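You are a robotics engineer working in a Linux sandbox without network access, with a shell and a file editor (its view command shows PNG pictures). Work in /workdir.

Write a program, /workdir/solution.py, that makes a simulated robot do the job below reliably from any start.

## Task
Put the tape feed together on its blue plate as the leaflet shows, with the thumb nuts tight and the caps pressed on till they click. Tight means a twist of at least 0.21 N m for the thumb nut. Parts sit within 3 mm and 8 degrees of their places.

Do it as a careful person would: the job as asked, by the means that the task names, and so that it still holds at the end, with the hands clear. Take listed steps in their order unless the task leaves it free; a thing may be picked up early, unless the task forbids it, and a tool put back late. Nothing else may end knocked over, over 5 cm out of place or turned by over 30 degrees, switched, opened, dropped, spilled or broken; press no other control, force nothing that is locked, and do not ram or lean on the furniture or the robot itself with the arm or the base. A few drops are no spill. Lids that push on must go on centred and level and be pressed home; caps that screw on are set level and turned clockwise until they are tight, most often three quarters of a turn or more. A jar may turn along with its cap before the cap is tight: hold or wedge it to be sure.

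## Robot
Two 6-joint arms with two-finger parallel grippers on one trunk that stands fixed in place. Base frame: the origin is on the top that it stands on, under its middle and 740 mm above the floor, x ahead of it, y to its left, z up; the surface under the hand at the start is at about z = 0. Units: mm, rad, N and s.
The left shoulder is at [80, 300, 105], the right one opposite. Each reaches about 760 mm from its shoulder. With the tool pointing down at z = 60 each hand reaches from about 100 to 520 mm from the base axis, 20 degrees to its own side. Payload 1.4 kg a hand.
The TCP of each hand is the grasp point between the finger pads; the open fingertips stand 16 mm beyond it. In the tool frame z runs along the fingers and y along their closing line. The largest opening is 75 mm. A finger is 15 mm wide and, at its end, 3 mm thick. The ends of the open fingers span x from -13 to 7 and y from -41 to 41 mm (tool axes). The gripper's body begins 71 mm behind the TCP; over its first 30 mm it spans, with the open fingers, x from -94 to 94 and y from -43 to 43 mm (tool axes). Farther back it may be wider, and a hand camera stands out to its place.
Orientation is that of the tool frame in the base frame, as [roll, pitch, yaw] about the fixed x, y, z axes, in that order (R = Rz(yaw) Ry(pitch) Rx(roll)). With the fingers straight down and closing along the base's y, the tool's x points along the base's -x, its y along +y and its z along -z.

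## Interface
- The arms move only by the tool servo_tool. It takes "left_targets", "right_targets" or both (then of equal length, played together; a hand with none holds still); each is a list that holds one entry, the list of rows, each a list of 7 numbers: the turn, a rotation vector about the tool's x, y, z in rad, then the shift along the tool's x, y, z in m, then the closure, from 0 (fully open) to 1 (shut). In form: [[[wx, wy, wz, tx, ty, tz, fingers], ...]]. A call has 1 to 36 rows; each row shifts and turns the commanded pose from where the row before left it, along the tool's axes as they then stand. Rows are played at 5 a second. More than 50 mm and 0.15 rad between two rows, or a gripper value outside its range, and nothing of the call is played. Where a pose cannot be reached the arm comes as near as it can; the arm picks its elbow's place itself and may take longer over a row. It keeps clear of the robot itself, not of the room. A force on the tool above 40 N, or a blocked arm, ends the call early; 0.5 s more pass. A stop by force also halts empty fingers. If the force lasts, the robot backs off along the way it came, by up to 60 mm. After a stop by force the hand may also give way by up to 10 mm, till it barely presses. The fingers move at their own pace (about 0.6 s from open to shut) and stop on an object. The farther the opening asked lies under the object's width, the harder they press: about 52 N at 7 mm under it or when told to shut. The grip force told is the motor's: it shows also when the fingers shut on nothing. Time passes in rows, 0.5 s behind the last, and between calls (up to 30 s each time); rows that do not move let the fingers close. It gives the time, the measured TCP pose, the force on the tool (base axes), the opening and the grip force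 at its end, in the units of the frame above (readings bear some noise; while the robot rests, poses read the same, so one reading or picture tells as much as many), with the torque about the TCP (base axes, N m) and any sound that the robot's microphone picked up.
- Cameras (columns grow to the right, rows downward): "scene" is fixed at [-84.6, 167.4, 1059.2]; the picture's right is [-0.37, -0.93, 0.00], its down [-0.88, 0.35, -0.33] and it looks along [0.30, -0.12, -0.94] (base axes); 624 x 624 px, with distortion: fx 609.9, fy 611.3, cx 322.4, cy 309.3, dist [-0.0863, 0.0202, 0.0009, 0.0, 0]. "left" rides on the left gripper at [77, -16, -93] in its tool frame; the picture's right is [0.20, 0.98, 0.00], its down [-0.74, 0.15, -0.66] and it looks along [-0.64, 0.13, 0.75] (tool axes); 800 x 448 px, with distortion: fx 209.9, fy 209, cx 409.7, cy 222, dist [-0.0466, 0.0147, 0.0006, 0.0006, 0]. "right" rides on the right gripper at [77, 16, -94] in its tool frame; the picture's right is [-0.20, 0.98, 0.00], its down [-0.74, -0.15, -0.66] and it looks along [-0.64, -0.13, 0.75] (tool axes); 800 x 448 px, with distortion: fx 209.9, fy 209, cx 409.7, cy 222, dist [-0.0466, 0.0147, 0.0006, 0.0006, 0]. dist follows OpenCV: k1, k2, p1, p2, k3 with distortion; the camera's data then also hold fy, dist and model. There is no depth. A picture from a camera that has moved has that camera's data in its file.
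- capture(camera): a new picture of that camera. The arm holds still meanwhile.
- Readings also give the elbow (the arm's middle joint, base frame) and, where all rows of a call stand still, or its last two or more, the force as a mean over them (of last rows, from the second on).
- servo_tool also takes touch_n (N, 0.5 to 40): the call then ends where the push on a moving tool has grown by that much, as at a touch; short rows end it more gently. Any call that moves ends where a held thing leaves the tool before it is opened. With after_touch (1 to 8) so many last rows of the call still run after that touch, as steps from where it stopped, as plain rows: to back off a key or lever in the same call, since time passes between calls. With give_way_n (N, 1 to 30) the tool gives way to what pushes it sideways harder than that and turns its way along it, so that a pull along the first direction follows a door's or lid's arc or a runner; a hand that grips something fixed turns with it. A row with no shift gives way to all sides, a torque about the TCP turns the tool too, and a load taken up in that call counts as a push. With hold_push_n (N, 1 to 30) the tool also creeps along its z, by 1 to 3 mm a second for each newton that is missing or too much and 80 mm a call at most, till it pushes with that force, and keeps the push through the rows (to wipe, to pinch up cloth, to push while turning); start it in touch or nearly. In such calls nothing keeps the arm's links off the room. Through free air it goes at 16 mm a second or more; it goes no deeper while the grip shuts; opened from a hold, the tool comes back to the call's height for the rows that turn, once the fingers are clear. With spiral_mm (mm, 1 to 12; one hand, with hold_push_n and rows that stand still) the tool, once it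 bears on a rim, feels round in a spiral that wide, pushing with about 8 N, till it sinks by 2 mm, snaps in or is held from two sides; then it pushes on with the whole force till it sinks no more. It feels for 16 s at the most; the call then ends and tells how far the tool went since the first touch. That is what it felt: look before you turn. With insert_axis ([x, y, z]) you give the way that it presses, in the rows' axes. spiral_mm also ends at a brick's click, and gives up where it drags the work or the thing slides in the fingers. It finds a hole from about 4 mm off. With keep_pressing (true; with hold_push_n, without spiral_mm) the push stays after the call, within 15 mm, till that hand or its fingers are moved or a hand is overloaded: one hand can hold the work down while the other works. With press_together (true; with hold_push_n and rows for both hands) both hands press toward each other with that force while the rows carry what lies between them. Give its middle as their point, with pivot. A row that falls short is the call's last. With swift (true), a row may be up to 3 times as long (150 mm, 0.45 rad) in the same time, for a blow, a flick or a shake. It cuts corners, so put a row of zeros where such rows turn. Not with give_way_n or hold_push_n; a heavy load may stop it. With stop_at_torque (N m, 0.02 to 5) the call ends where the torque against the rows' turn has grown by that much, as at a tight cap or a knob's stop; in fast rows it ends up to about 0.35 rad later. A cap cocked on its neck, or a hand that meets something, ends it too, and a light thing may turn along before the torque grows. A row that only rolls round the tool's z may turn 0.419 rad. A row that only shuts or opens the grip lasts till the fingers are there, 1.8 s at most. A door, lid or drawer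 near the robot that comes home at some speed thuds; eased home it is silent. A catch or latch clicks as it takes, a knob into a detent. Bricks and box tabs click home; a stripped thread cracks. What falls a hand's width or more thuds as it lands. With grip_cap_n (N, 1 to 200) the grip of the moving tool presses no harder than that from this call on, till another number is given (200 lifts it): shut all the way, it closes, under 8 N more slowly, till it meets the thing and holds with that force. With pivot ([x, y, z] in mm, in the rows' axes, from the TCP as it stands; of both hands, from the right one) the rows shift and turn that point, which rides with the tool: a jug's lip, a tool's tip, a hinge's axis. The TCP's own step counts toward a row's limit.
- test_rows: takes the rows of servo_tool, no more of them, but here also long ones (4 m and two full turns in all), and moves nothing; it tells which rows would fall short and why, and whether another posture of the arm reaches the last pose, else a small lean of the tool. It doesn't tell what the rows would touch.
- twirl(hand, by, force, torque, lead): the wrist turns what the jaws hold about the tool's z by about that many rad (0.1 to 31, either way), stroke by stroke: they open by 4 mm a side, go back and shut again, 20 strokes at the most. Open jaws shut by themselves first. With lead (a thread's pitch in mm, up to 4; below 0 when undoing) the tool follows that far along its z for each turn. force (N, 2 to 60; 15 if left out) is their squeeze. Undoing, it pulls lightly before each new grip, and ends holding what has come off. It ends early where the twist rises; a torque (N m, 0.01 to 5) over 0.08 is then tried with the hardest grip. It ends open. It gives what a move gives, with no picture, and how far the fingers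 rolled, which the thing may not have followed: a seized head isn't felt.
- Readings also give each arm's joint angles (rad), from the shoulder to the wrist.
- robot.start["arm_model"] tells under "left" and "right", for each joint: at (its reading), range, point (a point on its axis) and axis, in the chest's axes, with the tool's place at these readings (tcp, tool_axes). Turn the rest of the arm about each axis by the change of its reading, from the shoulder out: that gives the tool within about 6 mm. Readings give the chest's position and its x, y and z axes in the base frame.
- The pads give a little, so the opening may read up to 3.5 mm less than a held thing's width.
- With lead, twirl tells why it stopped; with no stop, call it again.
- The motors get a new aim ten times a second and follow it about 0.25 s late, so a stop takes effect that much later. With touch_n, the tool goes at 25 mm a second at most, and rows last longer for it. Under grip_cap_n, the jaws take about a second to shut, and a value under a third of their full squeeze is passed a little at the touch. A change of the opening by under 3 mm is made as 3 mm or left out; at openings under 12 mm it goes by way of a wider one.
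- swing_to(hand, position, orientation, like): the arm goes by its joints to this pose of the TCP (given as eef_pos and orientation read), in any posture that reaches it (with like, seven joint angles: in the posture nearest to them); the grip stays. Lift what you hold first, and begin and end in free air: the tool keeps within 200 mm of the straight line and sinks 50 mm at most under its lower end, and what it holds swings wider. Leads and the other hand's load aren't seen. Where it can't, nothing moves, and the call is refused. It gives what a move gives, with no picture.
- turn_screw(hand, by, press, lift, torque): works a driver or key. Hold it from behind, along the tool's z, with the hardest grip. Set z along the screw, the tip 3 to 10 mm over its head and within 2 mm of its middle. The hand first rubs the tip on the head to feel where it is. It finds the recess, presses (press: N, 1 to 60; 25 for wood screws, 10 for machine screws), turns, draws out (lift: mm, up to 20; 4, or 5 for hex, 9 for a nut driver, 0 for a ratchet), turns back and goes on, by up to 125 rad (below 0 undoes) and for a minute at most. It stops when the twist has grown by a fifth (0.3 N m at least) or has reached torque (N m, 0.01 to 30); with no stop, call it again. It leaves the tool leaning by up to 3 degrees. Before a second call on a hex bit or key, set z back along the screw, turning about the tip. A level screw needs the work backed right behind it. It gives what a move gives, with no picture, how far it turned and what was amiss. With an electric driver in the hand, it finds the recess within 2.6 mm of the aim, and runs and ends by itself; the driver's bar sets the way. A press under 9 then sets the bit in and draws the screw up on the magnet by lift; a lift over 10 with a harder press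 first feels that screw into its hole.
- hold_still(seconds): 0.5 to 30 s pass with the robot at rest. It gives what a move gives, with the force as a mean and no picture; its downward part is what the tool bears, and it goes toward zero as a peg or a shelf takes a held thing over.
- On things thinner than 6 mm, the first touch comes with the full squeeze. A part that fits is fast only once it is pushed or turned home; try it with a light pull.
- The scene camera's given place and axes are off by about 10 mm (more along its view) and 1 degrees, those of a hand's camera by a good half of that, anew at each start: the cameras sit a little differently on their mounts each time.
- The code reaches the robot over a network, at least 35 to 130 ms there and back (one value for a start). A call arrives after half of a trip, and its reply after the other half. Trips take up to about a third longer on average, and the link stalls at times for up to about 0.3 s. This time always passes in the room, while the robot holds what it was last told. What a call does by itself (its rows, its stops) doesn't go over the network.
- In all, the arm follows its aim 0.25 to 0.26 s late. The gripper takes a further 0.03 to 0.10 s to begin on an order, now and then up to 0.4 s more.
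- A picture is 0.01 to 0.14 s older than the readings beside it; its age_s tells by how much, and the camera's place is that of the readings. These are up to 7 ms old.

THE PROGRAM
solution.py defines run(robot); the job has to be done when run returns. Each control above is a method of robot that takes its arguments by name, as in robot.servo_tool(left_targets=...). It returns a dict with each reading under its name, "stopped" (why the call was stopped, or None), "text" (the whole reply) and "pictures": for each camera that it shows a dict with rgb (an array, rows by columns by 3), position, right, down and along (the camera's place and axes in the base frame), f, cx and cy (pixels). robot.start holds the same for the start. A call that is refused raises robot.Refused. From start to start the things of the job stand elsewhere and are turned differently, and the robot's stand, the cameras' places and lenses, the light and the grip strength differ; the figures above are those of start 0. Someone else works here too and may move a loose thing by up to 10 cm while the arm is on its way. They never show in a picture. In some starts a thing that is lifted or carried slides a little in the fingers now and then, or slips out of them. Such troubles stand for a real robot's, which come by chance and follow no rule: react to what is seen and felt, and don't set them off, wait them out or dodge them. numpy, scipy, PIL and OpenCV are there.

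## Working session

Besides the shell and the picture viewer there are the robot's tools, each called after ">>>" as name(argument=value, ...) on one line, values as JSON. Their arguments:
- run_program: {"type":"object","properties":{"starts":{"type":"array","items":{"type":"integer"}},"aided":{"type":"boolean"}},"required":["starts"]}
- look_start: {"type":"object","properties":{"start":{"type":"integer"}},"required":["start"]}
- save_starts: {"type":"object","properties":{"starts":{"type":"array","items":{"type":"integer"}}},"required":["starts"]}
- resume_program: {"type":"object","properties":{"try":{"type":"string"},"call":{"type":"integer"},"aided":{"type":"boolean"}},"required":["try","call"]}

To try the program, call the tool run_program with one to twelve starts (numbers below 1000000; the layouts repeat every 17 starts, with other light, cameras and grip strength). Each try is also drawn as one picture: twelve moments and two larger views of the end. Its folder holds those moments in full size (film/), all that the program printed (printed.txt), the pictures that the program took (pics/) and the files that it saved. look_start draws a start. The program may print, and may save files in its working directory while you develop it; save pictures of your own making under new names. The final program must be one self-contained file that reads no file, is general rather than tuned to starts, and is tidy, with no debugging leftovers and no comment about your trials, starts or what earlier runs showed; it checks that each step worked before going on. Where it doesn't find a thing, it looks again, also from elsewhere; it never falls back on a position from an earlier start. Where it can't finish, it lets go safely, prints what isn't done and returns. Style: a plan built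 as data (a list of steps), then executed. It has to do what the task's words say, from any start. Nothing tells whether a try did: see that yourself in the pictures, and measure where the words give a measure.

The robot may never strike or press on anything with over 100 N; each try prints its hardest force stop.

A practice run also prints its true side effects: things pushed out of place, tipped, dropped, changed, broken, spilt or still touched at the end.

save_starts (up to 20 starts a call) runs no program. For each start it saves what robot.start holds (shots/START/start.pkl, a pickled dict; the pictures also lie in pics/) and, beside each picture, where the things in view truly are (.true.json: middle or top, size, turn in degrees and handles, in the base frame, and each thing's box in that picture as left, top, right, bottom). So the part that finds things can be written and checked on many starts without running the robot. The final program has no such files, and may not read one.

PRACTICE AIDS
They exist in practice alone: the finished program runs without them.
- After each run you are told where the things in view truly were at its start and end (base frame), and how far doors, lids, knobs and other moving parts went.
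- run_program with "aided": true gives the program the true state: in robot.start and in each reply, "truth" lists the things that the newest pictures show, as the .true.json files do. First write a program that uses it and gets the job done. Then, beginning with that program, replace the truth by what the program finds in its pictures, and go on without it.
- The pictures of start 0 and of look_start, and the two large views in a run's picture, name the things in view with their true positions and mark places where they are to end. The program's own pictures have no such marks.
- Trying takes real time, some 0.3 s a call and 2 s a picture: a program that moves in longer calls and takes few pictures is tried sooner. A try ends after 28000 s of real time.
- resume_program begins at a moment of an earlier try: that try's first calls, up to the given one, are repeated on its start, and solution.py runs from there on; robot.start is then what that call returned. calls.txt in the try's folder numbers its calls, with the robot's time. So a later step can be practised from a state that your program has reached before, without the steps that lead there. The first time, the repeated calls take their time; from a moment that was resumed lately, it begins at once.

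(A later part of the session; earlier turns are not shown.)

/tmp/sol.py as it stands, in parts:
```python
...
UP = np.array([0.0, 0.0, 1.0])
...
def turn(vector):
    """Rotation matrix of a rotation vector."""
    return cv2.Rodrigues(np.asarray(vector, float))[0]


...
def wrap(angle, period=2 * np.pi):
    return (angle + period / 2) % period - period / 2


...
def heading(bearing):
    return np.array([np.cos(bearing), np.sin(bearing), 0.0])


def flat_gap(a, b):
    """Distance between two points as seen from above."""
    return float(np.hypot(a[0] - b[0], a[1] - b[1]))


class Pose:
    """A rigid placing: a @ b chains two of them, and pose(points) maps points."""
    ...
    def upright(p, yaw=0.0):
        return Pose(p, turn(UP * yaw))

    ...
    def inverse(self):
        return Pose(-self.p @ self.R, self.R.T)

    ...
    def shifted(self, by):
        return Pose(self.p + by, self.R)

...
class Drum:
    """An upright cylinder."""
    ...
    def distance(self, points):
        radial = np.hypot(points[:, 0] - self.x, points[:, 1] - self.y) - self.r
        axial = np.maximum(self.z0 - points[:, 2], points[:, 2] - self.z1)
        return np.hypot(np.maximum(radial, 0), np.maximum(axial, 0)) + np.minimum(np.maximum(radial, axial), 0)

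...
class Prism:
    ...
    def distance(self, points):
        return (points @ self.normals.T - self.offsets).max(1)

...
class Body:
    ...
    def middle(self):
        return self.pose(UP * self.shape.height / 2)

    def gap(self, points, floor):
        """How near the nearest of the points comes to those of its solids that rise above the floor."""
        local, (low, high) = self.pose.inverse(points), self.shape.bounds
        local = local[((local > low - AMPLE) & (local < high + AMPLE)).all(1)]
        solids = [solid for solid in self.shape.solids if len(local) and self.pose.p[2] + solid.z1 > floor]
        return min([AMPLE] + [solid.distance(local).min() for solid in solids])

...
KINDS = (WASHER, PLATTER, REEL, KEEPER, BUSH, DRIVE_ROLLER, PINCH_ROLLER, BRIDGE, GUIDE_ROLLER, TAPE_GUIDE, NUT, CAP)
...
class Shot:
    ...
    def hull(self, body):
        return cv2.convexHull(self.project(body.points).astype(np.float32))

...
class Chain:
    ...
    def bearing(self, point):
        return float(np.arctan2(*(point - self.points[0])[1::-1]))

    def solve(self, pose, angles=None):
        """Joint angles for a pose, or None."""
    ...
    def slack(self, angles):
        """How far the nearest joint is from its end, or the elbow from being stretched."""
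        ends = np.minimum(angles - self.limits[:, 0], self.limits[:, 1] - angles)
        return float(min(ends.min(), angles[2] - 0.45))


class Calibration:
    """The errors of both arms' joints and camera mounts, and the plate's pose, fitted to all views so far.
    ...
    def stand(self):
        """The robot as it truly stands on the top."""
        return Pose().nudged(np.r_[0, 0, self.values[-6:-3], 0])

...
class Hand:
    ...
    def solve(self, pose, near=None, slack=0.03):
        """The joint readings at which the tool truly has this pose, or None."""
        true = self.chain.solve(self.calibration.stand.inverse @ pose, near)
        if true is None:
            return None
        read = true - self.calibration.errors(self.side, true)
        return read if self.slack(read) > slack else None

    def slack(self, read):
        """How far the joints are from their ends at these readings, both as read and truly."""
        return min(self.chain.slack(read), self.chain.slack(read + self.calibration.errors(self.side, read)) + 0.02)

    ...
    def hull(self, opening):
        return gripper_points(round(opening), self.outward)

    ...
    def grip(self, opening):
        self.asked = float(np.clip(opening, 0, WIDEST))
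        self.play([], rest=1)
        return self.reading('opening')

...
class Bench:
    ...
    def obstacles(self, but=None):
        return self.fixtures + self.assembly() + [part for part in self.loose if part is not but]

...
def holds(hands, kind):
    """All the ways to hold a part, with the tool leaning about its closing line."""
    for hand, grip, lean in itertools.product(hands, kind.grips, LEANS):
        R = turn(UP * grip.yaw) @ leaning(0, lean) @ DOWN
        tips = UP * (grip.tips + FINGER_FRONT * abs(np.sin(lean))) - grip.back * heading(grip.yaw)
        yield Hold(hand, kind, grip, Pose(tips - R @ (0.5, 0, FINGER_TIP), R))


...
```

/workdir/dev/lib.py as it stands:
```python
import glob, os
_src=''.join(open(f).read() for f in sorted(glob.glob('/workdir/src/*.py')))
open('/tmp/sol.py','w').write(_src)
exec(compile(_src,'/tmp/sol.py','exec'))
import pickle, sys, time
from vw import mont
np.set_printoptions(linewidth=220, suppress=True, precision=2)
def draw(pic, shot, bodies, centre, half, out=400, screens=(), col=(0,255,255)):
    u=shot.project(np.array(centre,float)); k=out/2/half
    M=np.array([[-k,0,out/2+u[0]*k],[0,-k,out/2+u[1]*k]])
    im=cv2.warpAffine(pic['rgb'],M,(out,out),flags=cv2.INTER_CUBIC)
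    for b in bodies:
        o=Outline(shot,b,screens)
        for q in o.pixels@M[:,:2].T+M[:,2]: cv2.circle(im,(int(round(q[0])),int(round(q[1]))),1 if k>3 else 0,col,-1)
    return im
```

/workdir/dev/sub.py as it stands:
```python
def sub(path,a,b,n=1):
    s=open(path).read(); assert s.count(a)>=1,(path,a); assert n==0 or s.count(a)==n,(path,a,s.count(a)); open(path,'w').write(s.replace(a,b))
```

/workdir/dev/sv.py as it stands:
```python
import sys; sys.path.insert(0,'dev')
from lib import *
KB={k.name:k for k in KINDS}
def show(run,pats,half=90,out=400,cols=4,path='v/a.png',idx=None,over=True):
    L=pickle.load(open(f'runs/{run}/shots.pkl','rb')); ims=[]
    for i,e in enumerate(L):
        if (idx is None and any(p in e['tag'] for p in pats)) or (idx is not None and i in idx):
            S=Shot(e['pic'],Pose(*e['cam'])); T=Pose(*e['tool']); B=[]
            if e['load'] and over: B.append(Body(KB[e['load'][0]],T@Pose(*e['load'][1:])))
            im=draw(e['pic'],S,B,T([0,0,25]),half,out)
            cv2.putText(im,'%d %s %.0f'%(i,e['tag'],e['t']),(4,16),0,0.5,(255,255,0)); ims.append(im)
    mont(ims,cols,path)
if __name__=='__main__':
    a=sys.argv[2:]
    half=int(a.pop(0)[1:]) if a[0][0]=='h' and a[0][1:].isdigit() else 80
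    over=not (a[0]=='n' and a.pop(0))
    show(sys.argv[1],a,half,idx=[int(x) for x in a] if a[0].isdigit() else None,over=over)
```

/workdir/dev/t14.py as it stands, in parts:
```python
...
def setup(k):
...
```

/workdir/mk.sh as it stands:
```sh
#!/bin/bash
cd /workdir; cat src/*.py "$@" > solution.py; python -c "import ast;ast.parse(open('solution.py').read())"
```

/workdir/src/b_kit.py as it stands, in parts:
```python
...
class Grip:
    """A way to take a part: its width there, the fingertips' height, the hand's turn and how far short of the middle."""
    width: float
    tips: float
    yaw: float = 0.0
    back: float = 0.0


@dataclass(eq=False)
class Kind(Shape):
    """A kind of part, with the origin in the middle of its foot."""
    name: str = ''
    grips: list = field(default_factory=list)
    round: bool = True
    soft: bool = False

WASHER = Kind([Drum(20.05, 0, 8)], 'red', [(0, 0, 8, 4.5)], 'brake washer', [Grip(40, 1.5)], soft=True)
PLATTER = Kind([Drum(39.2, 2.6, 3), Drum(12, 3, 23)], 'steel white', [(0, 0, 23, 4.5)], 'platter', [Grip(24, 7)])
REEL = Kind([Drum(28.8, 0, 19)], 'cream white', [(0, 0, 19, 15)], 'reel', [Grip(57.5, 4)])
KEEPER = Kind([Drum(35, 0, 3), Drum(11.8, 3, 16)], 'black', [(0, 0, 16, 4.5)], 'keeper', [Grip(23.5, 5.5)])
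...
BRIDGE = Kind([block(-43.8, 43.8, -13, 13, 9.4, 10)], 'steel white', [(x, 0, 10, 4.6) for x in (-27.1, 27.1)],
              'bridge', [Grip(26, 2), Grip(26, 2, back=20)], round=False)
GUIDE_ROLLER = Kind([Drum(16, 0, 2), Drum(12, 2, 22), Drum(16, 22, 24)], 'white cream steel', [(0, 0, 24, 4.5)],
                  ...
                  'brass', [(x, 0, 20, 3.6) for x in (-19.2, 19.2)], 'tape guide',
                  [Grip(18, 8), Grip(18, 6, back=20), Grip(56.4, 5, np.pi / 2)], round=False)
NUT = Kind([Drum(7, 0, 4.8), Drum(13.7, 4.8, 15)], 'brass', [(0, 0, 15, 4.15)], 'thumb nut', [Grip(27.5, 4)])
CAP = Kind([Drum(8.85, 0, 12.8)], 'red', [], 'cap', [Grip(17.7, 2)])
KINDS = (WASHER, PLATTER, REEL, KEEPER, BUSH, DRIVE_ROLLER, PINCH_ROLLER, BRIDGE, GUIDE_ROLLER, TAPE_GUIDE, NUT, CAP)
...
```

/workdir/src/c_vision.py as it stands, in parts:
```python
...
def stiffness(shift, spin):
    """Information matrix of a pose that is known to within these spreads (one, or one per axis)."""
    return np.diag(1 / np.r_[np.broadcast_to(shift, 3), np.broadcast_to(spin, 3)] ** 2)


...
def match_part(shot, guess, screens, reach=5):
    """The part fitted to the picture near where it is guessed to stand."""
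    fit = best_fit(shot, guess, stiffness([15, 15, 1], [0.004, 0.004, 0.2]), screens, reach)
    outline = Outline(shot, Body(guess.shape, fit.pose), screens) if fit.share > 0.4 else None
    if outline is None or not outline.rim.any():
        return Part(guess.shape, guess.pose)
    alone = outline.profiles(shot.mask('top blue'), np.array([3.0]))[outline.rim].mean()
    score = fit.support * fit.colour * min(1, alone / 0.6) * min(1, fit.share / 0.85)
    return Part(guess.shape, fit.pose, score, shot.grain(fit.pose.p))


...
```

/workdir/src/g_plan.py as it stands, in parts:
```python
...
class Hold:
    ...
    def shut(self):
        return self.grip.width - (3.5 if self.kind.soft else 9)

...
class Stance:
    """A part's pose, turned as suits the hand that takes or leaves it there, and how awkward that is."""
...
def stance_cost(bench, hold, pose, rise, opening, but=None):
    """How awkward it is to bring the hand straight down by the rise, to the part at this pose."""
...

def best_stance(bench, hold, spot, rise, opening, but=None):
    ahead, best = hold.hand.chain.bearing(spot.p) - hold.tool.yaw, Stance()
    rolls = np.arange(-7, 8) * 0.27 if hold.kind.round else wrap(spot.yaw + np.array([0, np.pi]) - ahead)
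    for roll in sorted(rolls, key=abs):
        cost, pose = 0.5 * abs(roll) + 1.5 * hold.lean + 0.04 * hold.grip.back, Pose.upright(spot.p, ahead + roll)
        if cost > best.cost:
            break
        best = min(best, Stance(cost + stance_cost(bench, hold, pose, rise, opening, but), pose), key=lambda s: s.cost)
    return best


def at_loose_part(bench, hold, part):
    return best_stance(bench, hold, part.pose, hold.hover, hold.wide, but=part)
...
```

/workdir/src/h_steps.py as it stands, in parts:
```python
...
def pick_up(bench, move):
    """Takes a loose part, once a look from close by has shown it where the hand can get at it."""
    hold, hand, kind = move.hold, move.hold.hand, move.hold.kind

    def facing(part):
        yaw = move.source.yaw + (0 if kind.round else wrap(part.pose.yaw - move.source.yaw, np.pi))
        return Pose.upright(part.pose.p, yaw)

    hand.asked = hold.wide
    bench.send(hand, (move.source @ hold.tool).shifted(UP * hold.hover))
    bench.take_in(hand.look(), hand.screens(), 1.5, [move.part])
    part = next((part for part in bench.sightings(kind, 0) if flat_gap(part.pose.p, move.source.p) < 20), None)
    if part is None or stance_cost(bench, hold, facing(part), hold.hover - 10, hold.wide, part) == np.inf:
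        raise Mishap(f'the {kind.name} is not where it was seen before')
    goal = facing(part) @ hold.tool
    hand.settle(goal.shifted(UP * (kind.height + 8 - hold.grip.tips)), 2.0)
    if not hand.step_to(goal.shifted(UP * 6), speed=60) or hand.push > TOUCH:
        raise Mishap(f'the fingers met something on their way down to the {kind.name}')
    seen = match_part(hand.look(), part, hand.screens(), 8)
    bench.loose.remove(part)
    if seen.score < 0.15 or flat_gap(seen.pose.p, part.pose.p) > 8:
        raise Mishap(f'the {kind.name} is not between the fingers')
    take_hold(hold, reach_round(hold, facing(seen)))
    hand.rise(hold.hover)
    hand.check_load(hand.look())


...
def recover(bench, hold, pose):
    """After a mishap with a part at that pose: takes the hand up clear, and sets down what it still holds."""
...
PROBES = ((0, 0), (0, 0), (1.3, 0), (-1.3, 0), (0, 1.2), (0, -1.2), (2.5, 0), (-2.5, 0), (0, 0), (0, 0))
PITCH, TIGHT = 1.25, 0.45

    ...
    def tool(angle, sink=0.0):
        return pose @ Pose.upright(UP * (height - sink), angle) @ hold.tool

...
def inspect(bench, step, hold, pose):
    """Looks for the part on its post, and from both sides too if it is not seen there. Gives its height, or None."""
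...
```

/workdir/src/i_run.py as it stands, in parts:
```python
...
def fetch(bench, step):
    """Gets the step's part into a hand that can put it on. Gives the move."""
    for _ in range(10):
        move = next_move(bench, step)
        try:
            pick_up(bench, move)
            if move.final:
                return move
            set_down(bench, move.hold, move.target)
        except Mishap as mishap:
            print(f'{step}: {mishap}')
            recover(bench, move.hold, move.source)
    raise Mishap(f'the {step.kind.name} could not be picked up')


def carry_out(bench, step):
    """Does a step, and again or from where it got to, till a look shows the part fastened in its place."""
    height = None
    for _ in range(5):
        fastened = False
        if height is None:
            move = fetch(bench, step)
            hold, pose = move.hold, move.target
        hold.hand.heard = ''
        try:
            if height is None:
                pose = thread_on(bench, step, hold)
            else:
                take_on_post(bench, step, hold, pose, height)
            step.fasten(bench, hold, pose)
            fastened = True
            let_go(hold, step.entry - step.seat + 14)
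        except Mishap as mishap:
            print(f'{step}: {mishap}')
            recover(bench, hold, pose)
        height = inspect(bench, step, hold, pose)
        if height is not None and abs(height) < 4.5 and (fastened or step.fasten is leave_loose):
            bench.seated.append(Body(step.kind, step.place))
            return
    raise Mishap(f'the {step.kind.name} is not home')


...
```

```bash
cd /workdir && python - <<'EOF'
import sys; sys.path.insert(0,'dev')
from sub import sub
sub('src/c_vision.py','stiffness([15, 15, 1], [0.004, 0.004, 0.2])','stiffness([15, 15, 1.5], [0.004, 0.004, 0.2])')
sub('src/b_kit.py','Drum(39.2, 2.6, 3)','Drum(39.7, 2.6, 3)')
sub('src/b_kit.py','Drum(28.8, 0, 19)','Drum(29, 0, 19)')
sub('src/b_kit.py','Drum(8.85, 0, 12.8)','Drum(8.95, 0, 12.9)')
EOF
grep -n 'tighten ->' runs/016_start0/log.txt; awk '$2>893 && $2<902' runs/016_start0/calls.txt
```

```text
517:   701    tighten -> False
528:   710    tighten -> True
636:   901    tighten -> True
741:  1083    tighten -> True
660 895.1 s servo_tool
661 896.3 s servo_tool
662 897.5 s servo_tool
663 898.6 s servo_tool
664 899.8 s servo_tool
665 901.0 s servo_tool
666 901.9 s servo_tool
```

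```bash
cd /workdir && cat > solution.py <<'EOF'
def run(robot):
    s='right'; c=1-18.5/75
    print('start',robot.start[s+'_wrist_torque'],robot.start[s+'_orientation'],robot.start[s+'_opening'])
    out=[]
    for k in range(26):
        r=robot.servo_tool(right_targets=[[[0,0,0.03,0,0,0,c]]+[[0,0,0,0,0,0,c]]*2])
        out.append('%.2f/%.2f%s'%(r[s+'_wrist_torque'][2],r[s+'_orientation'][2],' '.join(l for l in r['text'].splitlines() if l.startswith(('heard','stopped')))))
    print(' '.join(out)); out=[]
    for k in range(26):
        r=robot.servo_tool(right_targets=[[[0,0,-0.03,0,0,0,c]]+[[0,0,0,0,0,0,c]]*2])
        out.append('%.2f/%.2f%s'%(r[s+'_wrist_torque'][2],r[s+'_orientation'][2],' '.join(l for l in r['text'].splitlines() if l.startswith(('heard','stopped')))))
    print(' '.join(out))
EOF
```

```text
(no output)
```

>>> resume_program(try="016_start0", call=665)

```text
start 0: the program ran to its end; ended at 962 s after 52 calls; force stops 0; side effects: feed nut is still touched; picture: runs/019_start0/film.png
truly, at the start (base frame, mm): brake washer middle [114.0, 108.0, 4.0], turned 109.0 degrees; reel platter middle [285.0, 305.0, 12.0], turned 174.0 degrees; small tape reel middle [453.0, 189.0, 10.0], turned 50.0 degrees; keeper disc middle [464.0, 294.0, 8.0], turned -148.0 degrees; roller bush middle [260.0, -160.0, 5.0], turned 135.0 degrees; roller bush middle [111.0, 37.0, 5.0], turned -130.0 degrees; drive roller middle [477.0, -39.0, 11.0], turned -42.0 degrees; pinch roller middle [417.0, -405.0, 11.0], turned -48.0 degrees; roller bridge middle [239.0, -259.0, 5.0], turned -94.0 degrees; guide roller middle [214.0, 27.0, 12.0], turned 155.0 degrees; guide roller middle [425.0, -146.0, 12.0], turned 112.0 degrees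; tape guide middle [495.0, -343.0, 20.0], turned -175.0 degrees; thumb nut middle [340.0, -162.0, 8.0], turned 16.0 degrees; thumb nut middle [479.0, -277.0, 8.0], turned -10.0 degrees; thumb nut middle [191.0, -109.0, 8.0], turned 74.0 degrees; post cap middle [215.0, -201.0, 8.0], turned -176.0 degrees
truly, at the end (base frame, mm): reel platter middle [380.0, 100.0, 31.0], turned 141.0 degrees; small tape reel middle [380.0, 100.0, 32.0], turned 3.0 degrees; keeper disc middle [380.0, 100.0, 51.0], turned -180.0 degrees; drive roller middle [337.0, -46.0, 33.0], turned -2.0 degrees; pinch roller middle [392.0, -46.0, 33.0], turned 7.0 degrees; roller bridge middle [366.0, -47.0, 50.0], turned -90.0 degrees; guide roller middle [410.0, 8.0, 32.0], turned 148.0 degrees; guide roller middle [317.0, 37.0, 32.0], turned 96.0 degrees; tape guide middle [366.0, -96.0, 32.0], turned -90.0 degrees; thumb nut middle [340.0, -162.0, 8.0], turned 16.0 degrees; thumb nut middle [392.0, -46.0, 62.0], turned 21.0 degrees; thumb nut middle [380.0, 100.0, 66.0], turned 90.0 degrees; post cap middle [317.0, 38.0, 53.0], turned -139.0 degrees; post cap middle [410.0, 8.0, 53.0], turned 125.0 degrees; long partition middle [229.0, 485.0, 17.0], turned -90.0 degrees; long partition middle [263.0, 485.0, 17.0], turned -90.0 degrees
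start [0.02, 0.01, 0.47] [-3.105, 0.07, -2.909] 26.4
0.53/-2.94 0.57/-2.97 0.57/-2.99 0.65/-3.02 0.65/-3.04 0.70/-3.08 0.74/-3.10 0.66/-3.13 0.61/3.11 0.57/3.08 0.53/3.04 0.40/3.00 0.42/2.97 0.45/2.94 0.37/2.91 0.28/2.87 0.28/2.84 0.26/2.81 0.25/2.77 0.25/2.74 0.29/2.72 0.43/2.70 0.53/2.68 0.58/2.65 0.62/2.63 0.65/2.60
0.36/2.60 0.17/2.60 0.00/2.61 -0.14/2.62 -0.22/2.65 -0.28/2.67 -0.35/2.69 -0.38/2.71 -0.54/2.73 -0.63/2.76 -0.61/2.78 -0.61/2.81 -0.53/2.85 -0.52/2.88 -0.47/2.91 -0.40/2.96 -0.41/2.99 -0.35/3.02 -0.31/3.06 -0.21/3.10 -0.18/3.13 -0.20/-3.12 -0.16/-3.09 -0.14/-3.06 -0.12/-3.03 -0.11/-3.00
```

```bash
cd /workdir
python - <<'EOF'
import sys; sys.path.insert(0,'dev')
from sub import sub
p='src/b_kit.py'
sub(p,'''    """A way to take a part: its width there, the fingertips' height, the hand's turn and how far short of the middle."""
''','''    """A way to take a part: its width there, the fingertips' height, the hand's turn and how far short of the middle.

    With a skew the fingers come down that far off square, and turn the part as they shut.
    """
''')
sub(p,'''    back: float = 0.0
''','''    back: float = 0.0
    skew: float = 0.0

    @property
    def twist(self):
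        """How the part moves as the fingers shut."""
        point = -self.back * heading(self.yaw)
        return Pose.upright(point, self.skew) @ Pose(-point)
''')
sub(p,"""'bridge', [Grip(26, 2), Grip(26, 2, back=20)], round=False)""","""'bridge', [Grip(26, 2), *(Grip(26, 2, 0, 20, skew) for skew in SKEWS)], round=False)""")
sub(p,"""[Grip(18, 8), Grip(18, 6, back=20), Grip(56.4, 5, np.pi / 2)], round=False)""","""[Grip(18, 8), Grip(56.4, 5, np.pi / 2), *(Grip(18, 6, 0, 20, skew) for skew in SKEWS)], round=False)""")
sub(p,"WASHER = Kind(","SKEWS = (0.0, -0.35, 0.35)\nWASHER = Kind(")
p='src/g_plan.py'
sub(p,'''def best_stance(bench, hold, spot, rise, opening, but=None):
    ahead, best = hold.hand.chain.bearing(spot.p) - hold.tool.yaw, Stance()
    rolls = np.arange(-7, 8) * 0.27 if hold.kind.round else wrap(spot.yaw + np.array([0, np.pi]) - ahead)
    for roll in sorted(rolls, key=abs):
        cost, pose = 0.5 * abs(roll) + 1.5 * hold.lean + 0.04 * hold.grip.back, Pose.upright(spot.p, ahead + roll)
        if cost > best.cost:
            break
        best = min(best, Stance(cost + stance_cost(bench, hold, pose, rise, opening, but), pose), key=lambda s: s.cost)
    return best
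''','''def best_stance(bench, hold, spot, rise, opening, but=None):
    """The handiest of the ways that a part at this spot may be taken to face."""
    ahead, best = hold.hand.chain.bearing(spot.p) - hold.tool.yaw, Stance()
    rolls = np.arange(-7, 8) * 0.27 if hold.kind.round else wrap(spot.yaw + np.array([0, np.pi]) - ahead)
    for roll in sorted(rolls, key=abs):
        cost = 0.5 * abs(roll) + 1.5 * hold.lean + 0.04 * hold.grip.back + 2 * abs(hold.grip.skew)
        if cost > best.cost:
            break
        pose = Pose.upright(spot.p, ahead + roll) @ (hold.grip.twist if but else Pose())
        best = min(best, Stance(cost + stance_cost(bench, hold, pose, rise, opening, but), pose), key=lambda s: s.cost)
    return best
''')
p='src/h_steps.py'
sub(p,'''        yaw = move.source.yaw + (0 if kind.round else wrap(part.pose.yaw - move.source.yaw, np.pi))
        return Pose.upright(part.pose.p, yaw)
''','''        yaw = move.source.yaw - hold.grip.skew
        return Pose.upright(part.pose.p, yaw + (0 if kind.round else wrap(part.pose.yaw - yaw, np.pi))) @ hold.grip.twist
''')
sub(p,"flat_gap(part.pose.p, move.source.p) < 20","flat_gap(part.pose.p, move.part.pose.p) < 20")
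sub(p,"PITCH, TIGHT = 1.25, 0.45","PITCH, TIGHT = 1.25, 0.42")
p='src/i_run.py'
sub(p,'''            print(f'{step}: {mishap}')
            recover(bench, hold, pose)
        height = inspect(bench, step, hold, pose)
''','''            print(f'{step}: {mishap}')
            taken_off = hold.hand.load is not None
            recover(bench, hold, pose)
        height = None if taken_off else inspect(bench, step, hold, pose)
''')
sub(p,"        fastened = False\n","        fastened = taken_off = False\n")
EOF
cat dev/t14.py
```

```text
import sys,json,glob; sys.path.insert(0,'dev')
from lib import *
KN={'brake washer':WASHER,'reel platter':PLATTER,'small tape reel':REEL,'keeper disc':KEEPER,'roller bush':BUSH,'roller bridge':BRIDGE,'thumb nut':NUT,'post cap':CAP,'drive roller':DRIVE_ROLLER,'pinch roller':PINCH_ROLLER,'guide roller':GUIDE_ROLLER,'tape guide':TAPE_GUIDE}
def setup(k):
    class R: start=pickle.load(open(f'shots/{k}/start.pkl','rb'))
    b=Bench(R); p=R.start['pictures']['scene']; sc=Shot(p,camera_pose(p))
    T={}
    for f in glob.glob(f'shots/{k}/pics/*.true.json'):
        for t in json.load(open(f))['things']:
            if t['name'] in KN: T[(t['name'],tuple(t['centre']))]=t
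    F=find_parts(sc,b.assembly()); pr=[]
    for t in T.values():
        m=[f for f in F if flat_gap(f.pose.p,t['centre'])<80 and f.shape is KN[t['name']]]
        if len(m)==1: pr.append((sc.project(m[0].middle),np.array(t['centre'])))
    from scipy.optimize import least_squares
    c0=sc.pose
    def res(x):
        sc.pose=c0.nudged(x); return np.r_[np.concatenate([sc.project(b)-a for a,b in pr]),x[:3]/30,x[3:]/0.05]
    r=least_squares(res,np.zeros(6),loss='soft_l1',x_scale=[10,10,10,.01,.01,.01]); res(r.x)
    yaw=b.calibration.plate.yaw
    b.calibration.first_plate=find_plate(sc); b.scene=sc; b.scene_pose=sc.pose
    L=find_leaflet(sc,b.calibration.plate); b.fixtures+=L
    b.loose=[Part(KN[t['name']],Pose.upright([*t['centre'][:2],0],np.radians(t['yaw']+90)),1,1) for t in T.values()]
    b.loose+=[f for f in find_parts(sc,b.assembly()+L) if f.shape is CAP and all(flat_gap(f.pose.p,o.pose.p)>20 for o in b.loose)]
    print(k,'yaw %.2f'%yaw,b.calibration.plate.p,'leaflet',L and L[0].shape.solids[0].corners[0,[0,2],:2].ravel(),len(b.loose),end=' ')
    return b
if __name__=='__main__':
  for k in map(int,sys.argv[1:]) if sys.argv[1:] else range(17):
    b=setup(k); t0=time.time(); out=[]
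    for step in PLAN:
        for n in range(3):
            parts=b.sightings(step.kind); m=plan_move(b,step,parts) if parts else None
            if m is None: out.append('%s %s'%('NOPLAN' if parts else 'unseen',step.kind.name)+str([p.pose.p[:2].round().tolist() for p in parts])); break
            b.loose.remove(m.part); b.out=[m.hold.hand]
            if m.cost>2.5 or not m.final: out.append('%s%s%s %s c%.1f l%.2f g%d'%('' if m.final else 'RELAY ',step.kind.name,m.part.pose.p[:2].round().astype(int).tolist(),m.hold.hand.side[0],m.cost,m.hold.lean,m.hold.grip.width))
            if m.final: break
            b.loose.append(Part(step.kind,m.target,1,1))
        b.seated.append(Body(step.kind,step.place))
    print('%.0fs'%(time.time()-t0),'; '.join(out),flush=True)
```

```bash
cd /workdir && (python dev/t14.py 10 11 12 13 14 15 16 9 > /tmp/a.txt & python dev/t14.py 0 1 2 4 5 6 7 8 > /tmp/b.txt; wait); cat /tmp/b.txt /tmp/a.txt | cut -c1-420; ./mk.sh dev/trace.py
```

```text
0 yaw -0.00 [364.  15.   0.] leaflet [ 185. -215.  385.  224.] 17 23s 
1 yaw -0.00 [364.  76.   0.] leaflet [ 185. -224.  385.  218.] 17 19s 
2 yaw -0.00 [361.03 -70.75   0.  ] leaflet [ 182. -158.  382.   92.] 18 20s 
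4 yaw -0.01 [314. -28.   0.] leaflet [ 191. -323.  391.   53.] 17 20s RELAY thumb nut[116, 221] l c3.4 l0.00 g27
5 yaw 0.01 [364.  20.   0.] leaflet [ 173. -215.  373.  224.] 17 18s bridge[533, -270] r c3.1 l0.12 g26; tape guide[102, -4] r c3.2 l0.60 g56
6 yaw -0.00 [364. -29.   0.] leaflet [ 188. -206.  388.  233.] 16 16s pinch roller[639, -310] r c2.6 l0.60 g51; unseen cap[]; thumb nut[258, 186] r c2.9 l0.36 g27
7 yaw -0.00 [363.  74.   0.] leaflet [ 185. -218.  385.  227.] 17 16s 
8 yaw -0.02 [363.  20.   0.] leaflet [188.  13. 388. 140.] 18 17s 
10 yaw -0.00 [364.  26.   0.] leaflet [ 188. -185.  388.  170.] 17 22s NOPLAN tape guide[[637.0, -195.0]]
11 yaw -0.00 [364. -80.   0.] leaflet [ 176. -200.  376.  236.] 17 23s RELAY tape guide[602, -351] r c7.1 l0.40 g18
12 yaw -0.00 [314.  21.   0.] leaflet [ 170. -191.  370.  245.] 17 20s bridge[423, 25] l c3.8 l0.12 g26; tape guide[250, -401] r c2.8 l0.36 g56; RELAY thumb nut[140, 306] l c5.5 l0.55 g27
13 yaw -0.00 [364.  20.   0.] leaflet [ 191. -242.  391.  197.] 17 18s tape guide[226, -275] r c2.7 l0.36 g56; thumb nut[512, 75] l c4.0 l0.36 g27
14 yaw -0.00 [ 364. -185.    0.] leaflet [ 185. -215.  385.  221.] 17 18s unseen cap[]; thumb nut[495, -23] r c3.0 l0.36 g27
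15 yaw -0.01 [364.  20.   0.] leaflet [ 185. -215.  385.  221.] 17 17s tape guide[116, -46] r c2.6 l0.36 g56
16 yaw -0.00 [365. -86.   0.] leaflet [ 182. -227.  382.    5.] 16 16s bush[456, -116] r c3.5 l0.12 g24; unseen tape guide[]
9 yaw -0.00 [364.  25.   0.] leaflet [ 182. -233.  382.  203.] 17 17s tape guide[455, -139] r c2.6 l0.36 g56
```

```bash
cd /workdir && cat > dev/t16.py <<'EOF'
import sys; sys.path.insert(0,'dev')
from t14 import *
b=setup(int(sys.argv[1])); print()
kind={k.name:k for k in KINDS}[sys.argv[2]]
part=[p for p in b.loose if p.shape is kind][int(sys.argv[3]) if len(sys.argv)>3 else 0]
for hold in holds(b.hands[1:],kind):
  for flip in (0,np.pi):
    pose=part.pose@Pose.upright((0,0,0),flip)@hold.grip.twist; hand=hold.hand; tool=pose@hold.tool
    top=hand.solve(tool.shifted(UP*hold.hover)); bot=hand.solve(tool)
    if top is None or bot is None: continue
    swept=np.vstack([tool(hand.hull(hold.wide))+UP*up for up in np.linspace(0,hold.hover,4)])
    o=min(b.obstacles(part),key=lambda o:o.gap(swept,hold.grip.tips)); loc=o.pose.inverse(swept); d=np.min([s.distance(loc) for s in o.shape.solids],0); k=d.argmin()
    print(hold.grip,'lean %.2f'%hold.lean,'slack %.2f %.2f'%(hand.slack(top),hand.slack(bot)),'room %.1f'%d[k],getattr(o.shape,'name',''),'pt',hand.hull(hold.wide)[k%len(hand.hull(hold.wide))],swept[k])
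EOF
python dev/t16.py 10 'tape guide'; python dev/sv.py 018_start10 h220 n 14 15 17 18 23 26 28 16
```

```text
10 yaw -0.00 [364.  26.   0.] leaflet [ 188. -185.  388.  170.] 17 
Grip(width=18, tips=8, yaw=0.0, back=0.0, skew=0.0) lean 0.60 slack 0.28 0.49 room -13.1  pt [-12.95  46.1  -58.  ] [ 611.31 -145.95   80.62]
Grip(width=18, tips=8, yaw=0.0, back=0.0, skew=0.0) lean 0.70 slack 0.58 0.73 room -12.7  pt [-26.26  46.1  -58.  ] [ 614.76 -146.31   86.35]
Grip(width=18, tips=6, yaw=0, back=20, skew=0.0) lean 0.60 slack 0.51 0.67 room -12.3  pt [-46.21  46.1  -58.  ] [ 618.72 -146.72   97.4 ]
Grip(width=18, tips=6, yaw=0, back=20, skew=0.0) lean 0.70 slack 0.74 0.87 room -11.6  pt [-66.17  46.1  -58.  ] [ 625.23 -147.41  110.06]
Grip(width=18, tips=6, yaw=0, back=20, skew=-0.35) lean 0.60 slack 0.27 0.49 room -18.6  pt [ -6.54  43.61 -48.  ] [ 609.02 -140.41   66.75]
Grip(width=18, tips=6, yaw=0, back=20, skew=-0.35) lean 0.70 slack 0.53 0.69 room -17.9  pt [  7.    39.88 -39.  ] [ 598.33 -139.34   48.39]
Grip(width=18, tips=6, yaw=0, back=20, skew=0.35) lean 0.48 slack 0.11 0.40 room -22.8  pt [-96.  47. -70.] [ 650.21 -136.17  130.08]
Grip(width=18, tips=6, yaw=0, back=20, skew=0.35) lean 0.60 slack 0.56 0.72 room -13.2  pt [-67.45  43.61 -48.  ] [ 625.86 -145.76  101.14]
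Grip(width=18, tips=6, yaw=0, back=20, skew=0.35) lean 0.70 slack 0.79 0.92 room -8.4  pt [-67.45  43.61 -48.  ] [ 616.94 -148.    103.23]
```

View /workdir/runs/018_start10/film.png

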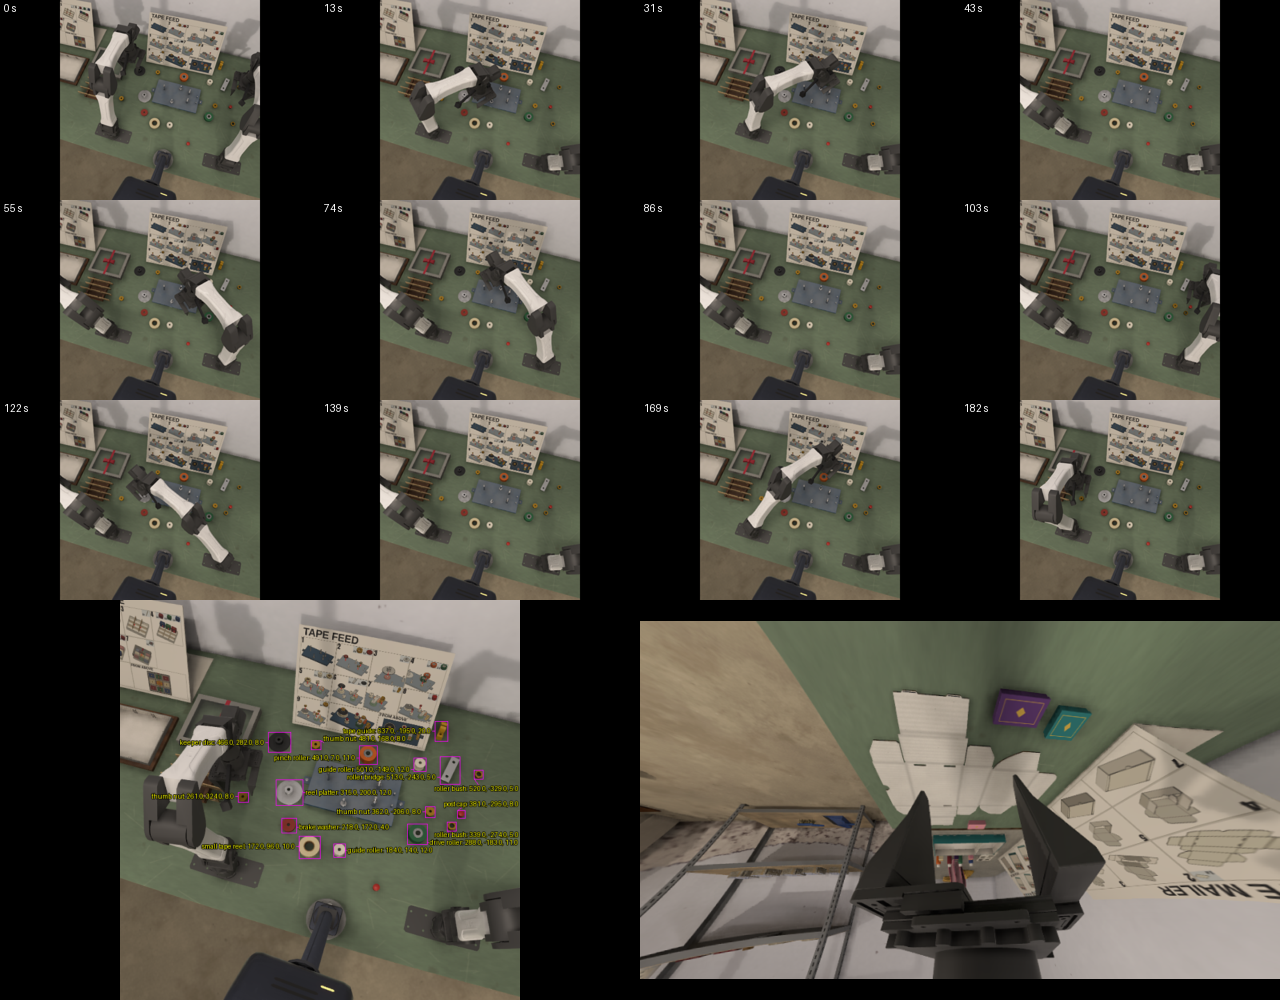

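```bash
cd /workdir && python - <<'EOF'
import sys; sys.path.insert(0,'dev')
from sub import sub
p='src/b_kit.py'
sub(p,'''    With a skew the fingers come down that far off square, and turn the part as they shut.
''','''    With a skew or a slant the fingers come down that far off square, and turn the part as they shut.
''')
sub(p,'''    skew: float = 0.0
''','''    skew: float = 0.0
    slant: float = 0.0
''')
sub(p,'''        point = -self.back * heading(self.yaw)
        return Pose.upright(point, self.skew) @ Pose(-point)
''','''        point = self.tips * UP - self.back * heading(self.yaw)
        return Pose(point, turn(self.skew * UP) @ turn(self.slant * heading(self.yaw))) @ Pose(-point)
''')
sub(p,"SKEWS = (0.0, -0.35, 0.35)\n","")
sub(p,"*(Grip(26, 2, 0, 20, skew) for skew in SKEWS)]","*(Grip(26, 2, 0, 20, 0.35 * way) for way in (0, -1, 1))]")
sub(p,"""[Grip(18, 8), Grip(56.4, 5, np.pi / 2), *(Grip(18, 6, 0, 20, skew) for skew in SKEWS)], round=False)""","""[Grip(18, 8), Grip(56.4, 5, np.pi / 2), *(Grip(18, 8, 0, 20, 0.3 * way, 0.22 * way) for way in (0, -1, 1))],
                  round=False)""")
p='src/h_steps.py'
sub(p,"        yaw = move.source.yaw - hold.grip.skew\n","        yaw = (move.source @ hold.grip.twist.inverse).yaw\n")
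EOF
python dev/t16.py 10 'tape guide' | cut -c1-170; python dev/t14.py 10 11; ./mk.sh dev/trace.py
```

```text
10 yaw -0.00 [364.  26.   0.] leaflet [ 188. -185.  388.  170.] 17 
Grip(width=18, tips=8, yaw=0.0, back=0.0, skew=0.0, slant=0.0) lean 0.60 slack 0.28 0.49 room -13.1  pt [-12.95  46.1  -58.  ] [ 611.31 -145.95   80.62]
Grip(width=18, tips=8, yaw=0.0, back=0.0, skew=0.0, slant=0.0) lean 0.70 slack 0.58 0.73 room -12.7  pt [-26.26  46.1  -58.  ] [ 614.76 -146.31   86.35]
Grip(width=18, tips=8, yaw=0, back=20, skew=0.0, slant=0.0) lean 0.60 slack 0.51 0.67 room -11.7  pt [-46.21  46.1  -58.  ] [ 618.72 -146.72   99.4 ]
Grip(width=18, tips=8, yaw=0, back=20, skew=0.0, slant=0.0) lean 0.70 slack 0.74 0.87 room -11.5  pt [-66.17  46.1  -58.  ] [ 625.23 -147.41  112.06]
Grip(width=18, tips=8, yaw=0, back=20, skew=-0.3, slant=-0.22) lean 0.70 slack 0.16 0.40 room -30.0  pt [-82.  47. -70.] [ 652.85 -129.02  118.2 ]
Grip(width=18, tips=8, yaw=0, back=20, skew=0.3, slant=0.22) lean 0.48 slack 0.11 0.38 room 5.3  pt [-79.47  46.1  -58.  ] [ 648.92 -164.29  121.31]
Grip(width=18, tips=8, yaw=0, back=20, skew=0.3, slant=0.22) lean 0.60 slack 0.56 0.71 room 8.7  pt [-67.45  43.61 -48.  ] [ 632.44 -167.66  110.36]
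Grip(width=18, tips=8, yaw=0, back=20, skew=0.3, slant=0.22) lean 0.70 slack 0.79 0.91 room 10.9  pt [-67.45  43.61 -48.  ] [ 623.5  -169.89  112.4 ]
10 yaw -0.00 [364.  26.   0.] leaflet [ 188. -185.  388.  170.] 17 20s tape guide[637, -195] r c9.2 l0.70 g18
11 yaw -0.00 [364. -80.   0.] leaflet [ 176. -200.  376.  236.] 17 21s RELAY tape guide[602, -351] r c7.1 l0.40 g18
```

>>> run_program(starts=[10,11,12,4])

```text
start 10: the program ran to its end; ended at 1226 s after 850 calls; force stops 0; side effects: none; picture: runs/020_start10/film.png
truly, at the start (base frame, mm): brake washer middle [218.0, 172.0, 4.0], turned 10.0 degrees; reel platter middle [315.0, 200.0, 12.0], turned -107.0 degrees; small tape reel middle [172.0, 96.0, 10.0], turned 177.0 degrees; keeper disc middle [466.0, 282.0, 8.0], turned 127.0 degrees; roller bush middle [286.0, -323.0, 5.0], turned 32.0 degrees; roller bush middle [520.0, -329.0, 5.0], turned -122.0 degrees; drive roller middle [288.0, -183.0, 11.0], turned 23.0 degrees; pinch roller middle [491.0, 7.0, 11.0], turned 104.0 degrees; roller bridge middle [513.0, -243.0, 5.0], turned -104.0 degrees; guide roller middle [184.0, 14.0, 12.0], turned -121.0 degrees; guide roller middle [501.0, -149.0, 12.0], turned -1.0 degrees; tape guide middle [637.0, -195.0, 20.0], turned 84.0 degrees; thumb nut middle [261.0, 324.0, 8.0], turned -94.0 degrees; thumb nut middle [481.0, 168.0, 8.0], turned 17.0 degrees; thumb nut middle [362.0, -206.0, 8.0], turned -100.0 degrees; post cap middle [381.0, -295.0, 8.0], turned 77.0 degrees
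truly, at the end (base frame, mm): reel platter middle [379.0, 100.0, 31.0], turned -119.0 degrees; small tape reel middle [380.0, 101.0, 32.0], turned -121.0 degrees; keeper disc middle [379.0, 100.0, 51.0], turned 97.0 degrees; drive roller middle [337.0, -46.0, 33.0], turned -9.0 degrees; pinch roller middle [392.0, -46.0, 33.0], turned 92.0 degrees; roller bridge middle [366.0, -46.0, 50.0], turned -92.0 degrees; guide roller middle [409.0, 8.0, 32.0], turned -136.0 degrees; guide roller middle [317.0, 38.0, 32.0], turned 36.0 degrees; tape guide middle [365.0, -96.0, 32.0], turned 91.0 degrees; thumb nut middle [380.0, 100.0, 66.0], turned -171.0 degrees; thumb nut middle [338.0, -46.0, 62.0], turned -35.0 degrees; thumb nut middle [392.0, -46.0, 62.0], turned -101.0 degrees; post cap middle [410.0, 8.0, 53.0], turned 117.0 degrees; post cap middle [317.0, 38.0, 53.0], turned -4.0 degrees; purple sample box middle [235.0, -575.0, 9.0], turned 0.0 degrees; white mailer left inner wall middle [110.0, -601.0, 2.0], turned to 0.0 degrees (shut 90.0, open 0.0)
truly, parts that move: white mailer left inner wall turns from 90 (shut) to 0 (open) degrees: 0 at the start, 0 to 0 on the way, 0 at the end
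The tape feed is put together.

start 11: the program ran to its end; ended at 1243 s after 852 calls; force stops 0; side effects: none; picture: runs/020_start11/film.png
truly, at the start (base frame, mm): brake washer middle [236.0, 4.0, 4.0], turned 152.0 degrees; reel platter middle [186.0, -140.0, 12.0], turned -168.0 degrees; small tape reel middle [481.0, -43.0, 10.0], turned 96.0 degrees; keeper disc middle [240.0, 187.0, 8.0], turned 151.0 degrees; roller bush middle [345.0, -525.0, 5.0], turned -137.0 degrees; roller bush middle [362.0, -430.0, 5.0], turned 60.0 degrees; drive roller middle [570.0, -485.0, 11.0], turned 171.0 degrees; pinch roller middle [269.0, -429.0, 11.0], turned -47.0 degrees; roller bridge middle [428.0, -512.0, 5.0], turned -176.0 degrees; guide roller middle [457.0, -203.0, 12.0], turned 76.0 degrees; guide roller middle [191.0, -260.0, 12.0], turned 17.0 degrees; tape guide middle [602.0, -351.0, 20.0], turned 148.0 degrees; thumb nut middle [290.0, -267.0, 8.0], turned 2.0 degrees; thumb nut middle [359.0, -268.0, 8.0], turned 1.0 degrees; thumb nut middle [199.0, -435.0, 8.0], turned 26.0 degrees; post cap middle [337.0, -331.0, 8.0], turned -13.0 degrees
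truly, at the end (base frame, mm): reel platter middle [381.0, 0.0, 31.0], turned -178.0 degrees; small tape reel middle [381.0, 0.0, 32.0], turned 122.0 degrees; keeper disc middle [379.0, 0.0, 51.0], turned 139.0 degrees; drive roller middle [338.0, -146.0, 33.0], turned -136.0 degrees; pinch roller middle [392.0, -146.0, 33.0], turned 26.0 degrees; roller bridge middle [365.0, -147.0, 50.0], turned -90.0 degrees; guide roller middle [410.0, -92.0, 32.0], turned 137.0 degrees; guide roller middle [316.0, -62.0, 32.0], turned 72.0 degrees; tape guide middle [366.0, -196.0, 32.0], turned 90.0 degrees; thumb nut middle [380.0, 0.0, 66.0], turned -5.0 degrees; thumb nut middle [338.0, -146.0, 62.0], turned 66.0 degrees; thumb nut middle [392.0, -146.0, 62.0], turned 74.0 degrees; post cap middle [410.0, -92.0, 53.0], turned 53.0 degrees; post cap middle [317.0, -62.0, 53.0], turned -178.0 degrees; purple sample box middle [235.0, -675.0, 9.0], turned 0.0 degrees; white mailer left inner wall middle [110.0, -701.0, 2.0], turned to 0.0 degrees (shut 90.0, open 0.0)
truly, parts that move: white mailer left inner wall turns from 90 (shut) to 0 (open) degrees: 0 at the start, 0 to 0 on the way, 0 at the end
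The tape feed is put together.

start 12: the program ran to its end; ended at 1282 s after 910 calls; force stops 1, the hardest at 40 N; side effects: none; picture: runs/020_start12/film.png
truly, at the start (base frame, mm): brake washer middle [267.0, 325.0, 4.0], turned 52.0 degrees; reel platter middle [106.0, 107.0, 12.0], turned -61.0 degrees; small tape reel middle [421.0, 168.0, 10.0], turned 4.0 degrees; keeper disc middle [243.0, 225.0, 8.0], turned 149.0 degrees; roller bush middle [600.0, -269.0, 5.0], turned 177.0 degrees; roller bush middle [397.0, -122.0, 5.0], turned -172.0 degrees; drive roller middle [280.0, -210.0, 11.0], turned 20.0 degrees; pinch roller middle [162.0, -82.0, 11.0], turned 159.0 degrees; roller bridge middle [423.0, 25.0, 5.0], turned -179.0 degrees; guide roller middle [469.0, -284.0, 12.0], turned -36.0 degrees; guide roller middle [379.0, -336.0, 12.0], turned -117.0 degrees; tape guide middle [250.0, -401.0, 20.0], turned 60.0 degrees; thumb nut middle [206.0, -207.0, 8.0], turned -151.0 degrees; thumb nut middle [140.0, 306.0, 8.0], turned 85.0 degrees; thumb nut middle [194.0, 43.0, 8.0], turned -59.0 degrees; post cap middle [352.0, -149.0, 8.0], turned -70.0 degrees
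truly, at the end (base frame, mm): reel platter middle [330.0, 101.0, 31.0], turned -20.0 degrees; small tape reel middle [329.0, 101.0, 32.0], turned -28.0 degrees; keeper disc middle [329.0, 100.0, 51.0], turned 137.0 degrees; drive roller middle [287.0, -46.0, 33.0], turned 1.0 degrees; pinch roller middle [342.0, -46.0, 33.0], turned 136.0 degrees; roller bridge middle [314.0, -47.0, 50.0], turned 90.0 degrees; guide roller middle [267.0, 38.0, 32.0], turned 36.0 degrees; guide roller middle [360.0, 8.0, 32.0], turned -64.0 degrees; tape guide middle [315.0, -96.0, 32.0], turned 89.0 degrees; thumb nut middle [342.0, -46.0, 62.0], turned 135.0 degrees; thumb nut middle [288.0, -46.0, 62.0], turned -71.0 degrees; thumb nut middle [330.0, 100.0, 66.0], turned -41.0 degrees; post cap middle [267.0, 38.0, 53.0], turned -7.0 degrees; post cap middle [360.0, 8.0, 53.0], turned -59.0 degrees; purple sample box middle [185.0, -575.0, 9.0], turned 0.0 degrees; long partition middle [179.0, 485.0, 17.0], turned -90.0 degrees
guide roller on the far guide post: the guide roller is not where it was seen before
guide roller on the near guide post: the guide roller is not where it was seen before
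bridge on the axles: the bridge is not where it was seen before
thumb nut on the far axle: the hand was stopped
thumb nut on the far axle: the hand was stopped
thumb nut on the near axle: the fingers met something on their way down to the thumb nut
The tape feed is put together.

start 4: the program ran to its end; ended at 1228 s after 795 calls; force stops 0; side effects: none; picture: runs/020_start4/film.png
truly, at the start (base frame, mm): brake washer middle [174.0, 140.0, 4.0], turned 107.0 degrees; reel platter middle [258.0, 248.0, 12.0], turned -106.0 degrees; small tape reel middle [439.0, 81.0, 10.0], turned -88.0 degrees; keeper disc middle [453.0, 181.0, 8.0], turned -105.0 degrees; roller bush middle [264.0, -225.0, 5.0], turned -87.0 degrees; roller bush middle [358.0, -230.0, 5.0], turned -53.0 degrees; drive roller middle [207.0, -330.0, 11.0], turned -14.0 degrees; pinch roller middle [191.0, -184.0, 11.0], turned 130.0 degrees; roller bridge middle [436.0, -136.0, 5.0], turned -26.0 degrees; guide roller middle [507.0, -387.0, 12.0], turned 46.0 degrees; guide roller middle [91.0, -56.0, 12.0], turned -154.0 degrees; tape guide middle [344.0, -377.0, 20.0], turned 2.0 degrees; thumb nut middle [116.0, 221.0, 8.0], turned -52.0 degrees; thumb nut middle [293.0, 160.0, 8.0], turned -94.0 degrees; thumb nut middle [49.0, 74.0, 8.0], turned 177.0 degrees; post cap middle [288.0, -293.0, 8.0], turned 111.0 degrees
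truly, at the end (base frame, mm): reel platter middle [330.0, 50.0, 31.0], turned -135.0 degrees; small tape reel middle [330.0, 51.0, 32.0], turned -116.0 degrees; keeper disc middle [330.0, 51.0, 51.0], turned -130.0 degrees; roller bush middle [288.0, -97.0, 17.0], turned -19.0 degrees; drive roller middle [287.0, -96.0, 33.0], turned 29.0 degrees; pinch roller middle [342.0, -96.0, 33.0], turned 136.0 degrees; roller bridge middle [314.0, -97.0, 50.0], turned -90.0 degrees; guide roller middle [359.0, -42.0, 32.0], turned 100.0 degrees; guide roller middle [267.0, -12.0, 32.0], turned 142.0 degrees; tape guide middle [314.0, -146.0, 32.0], turned 90.0 degrees; thumb nut middle [288.0, -96.0, 62.0], turned -174.0 degrees; thumb nut middle [330.0, 50.0, 66.0], turned -131.0 degrees; thumb nut middle [342.0, -96.0, 62.0], turned 161.0 degrees; post cap middle [267.0, -12.0, 53.0], turned 165.0 degrees; post cap middle [360.0, -42.0, 53.0], turned -94.0 degrees; purple sample box middle [185.0, -625.0, 9.0], turned 0.0 degrees
The tape feed is put together.
```

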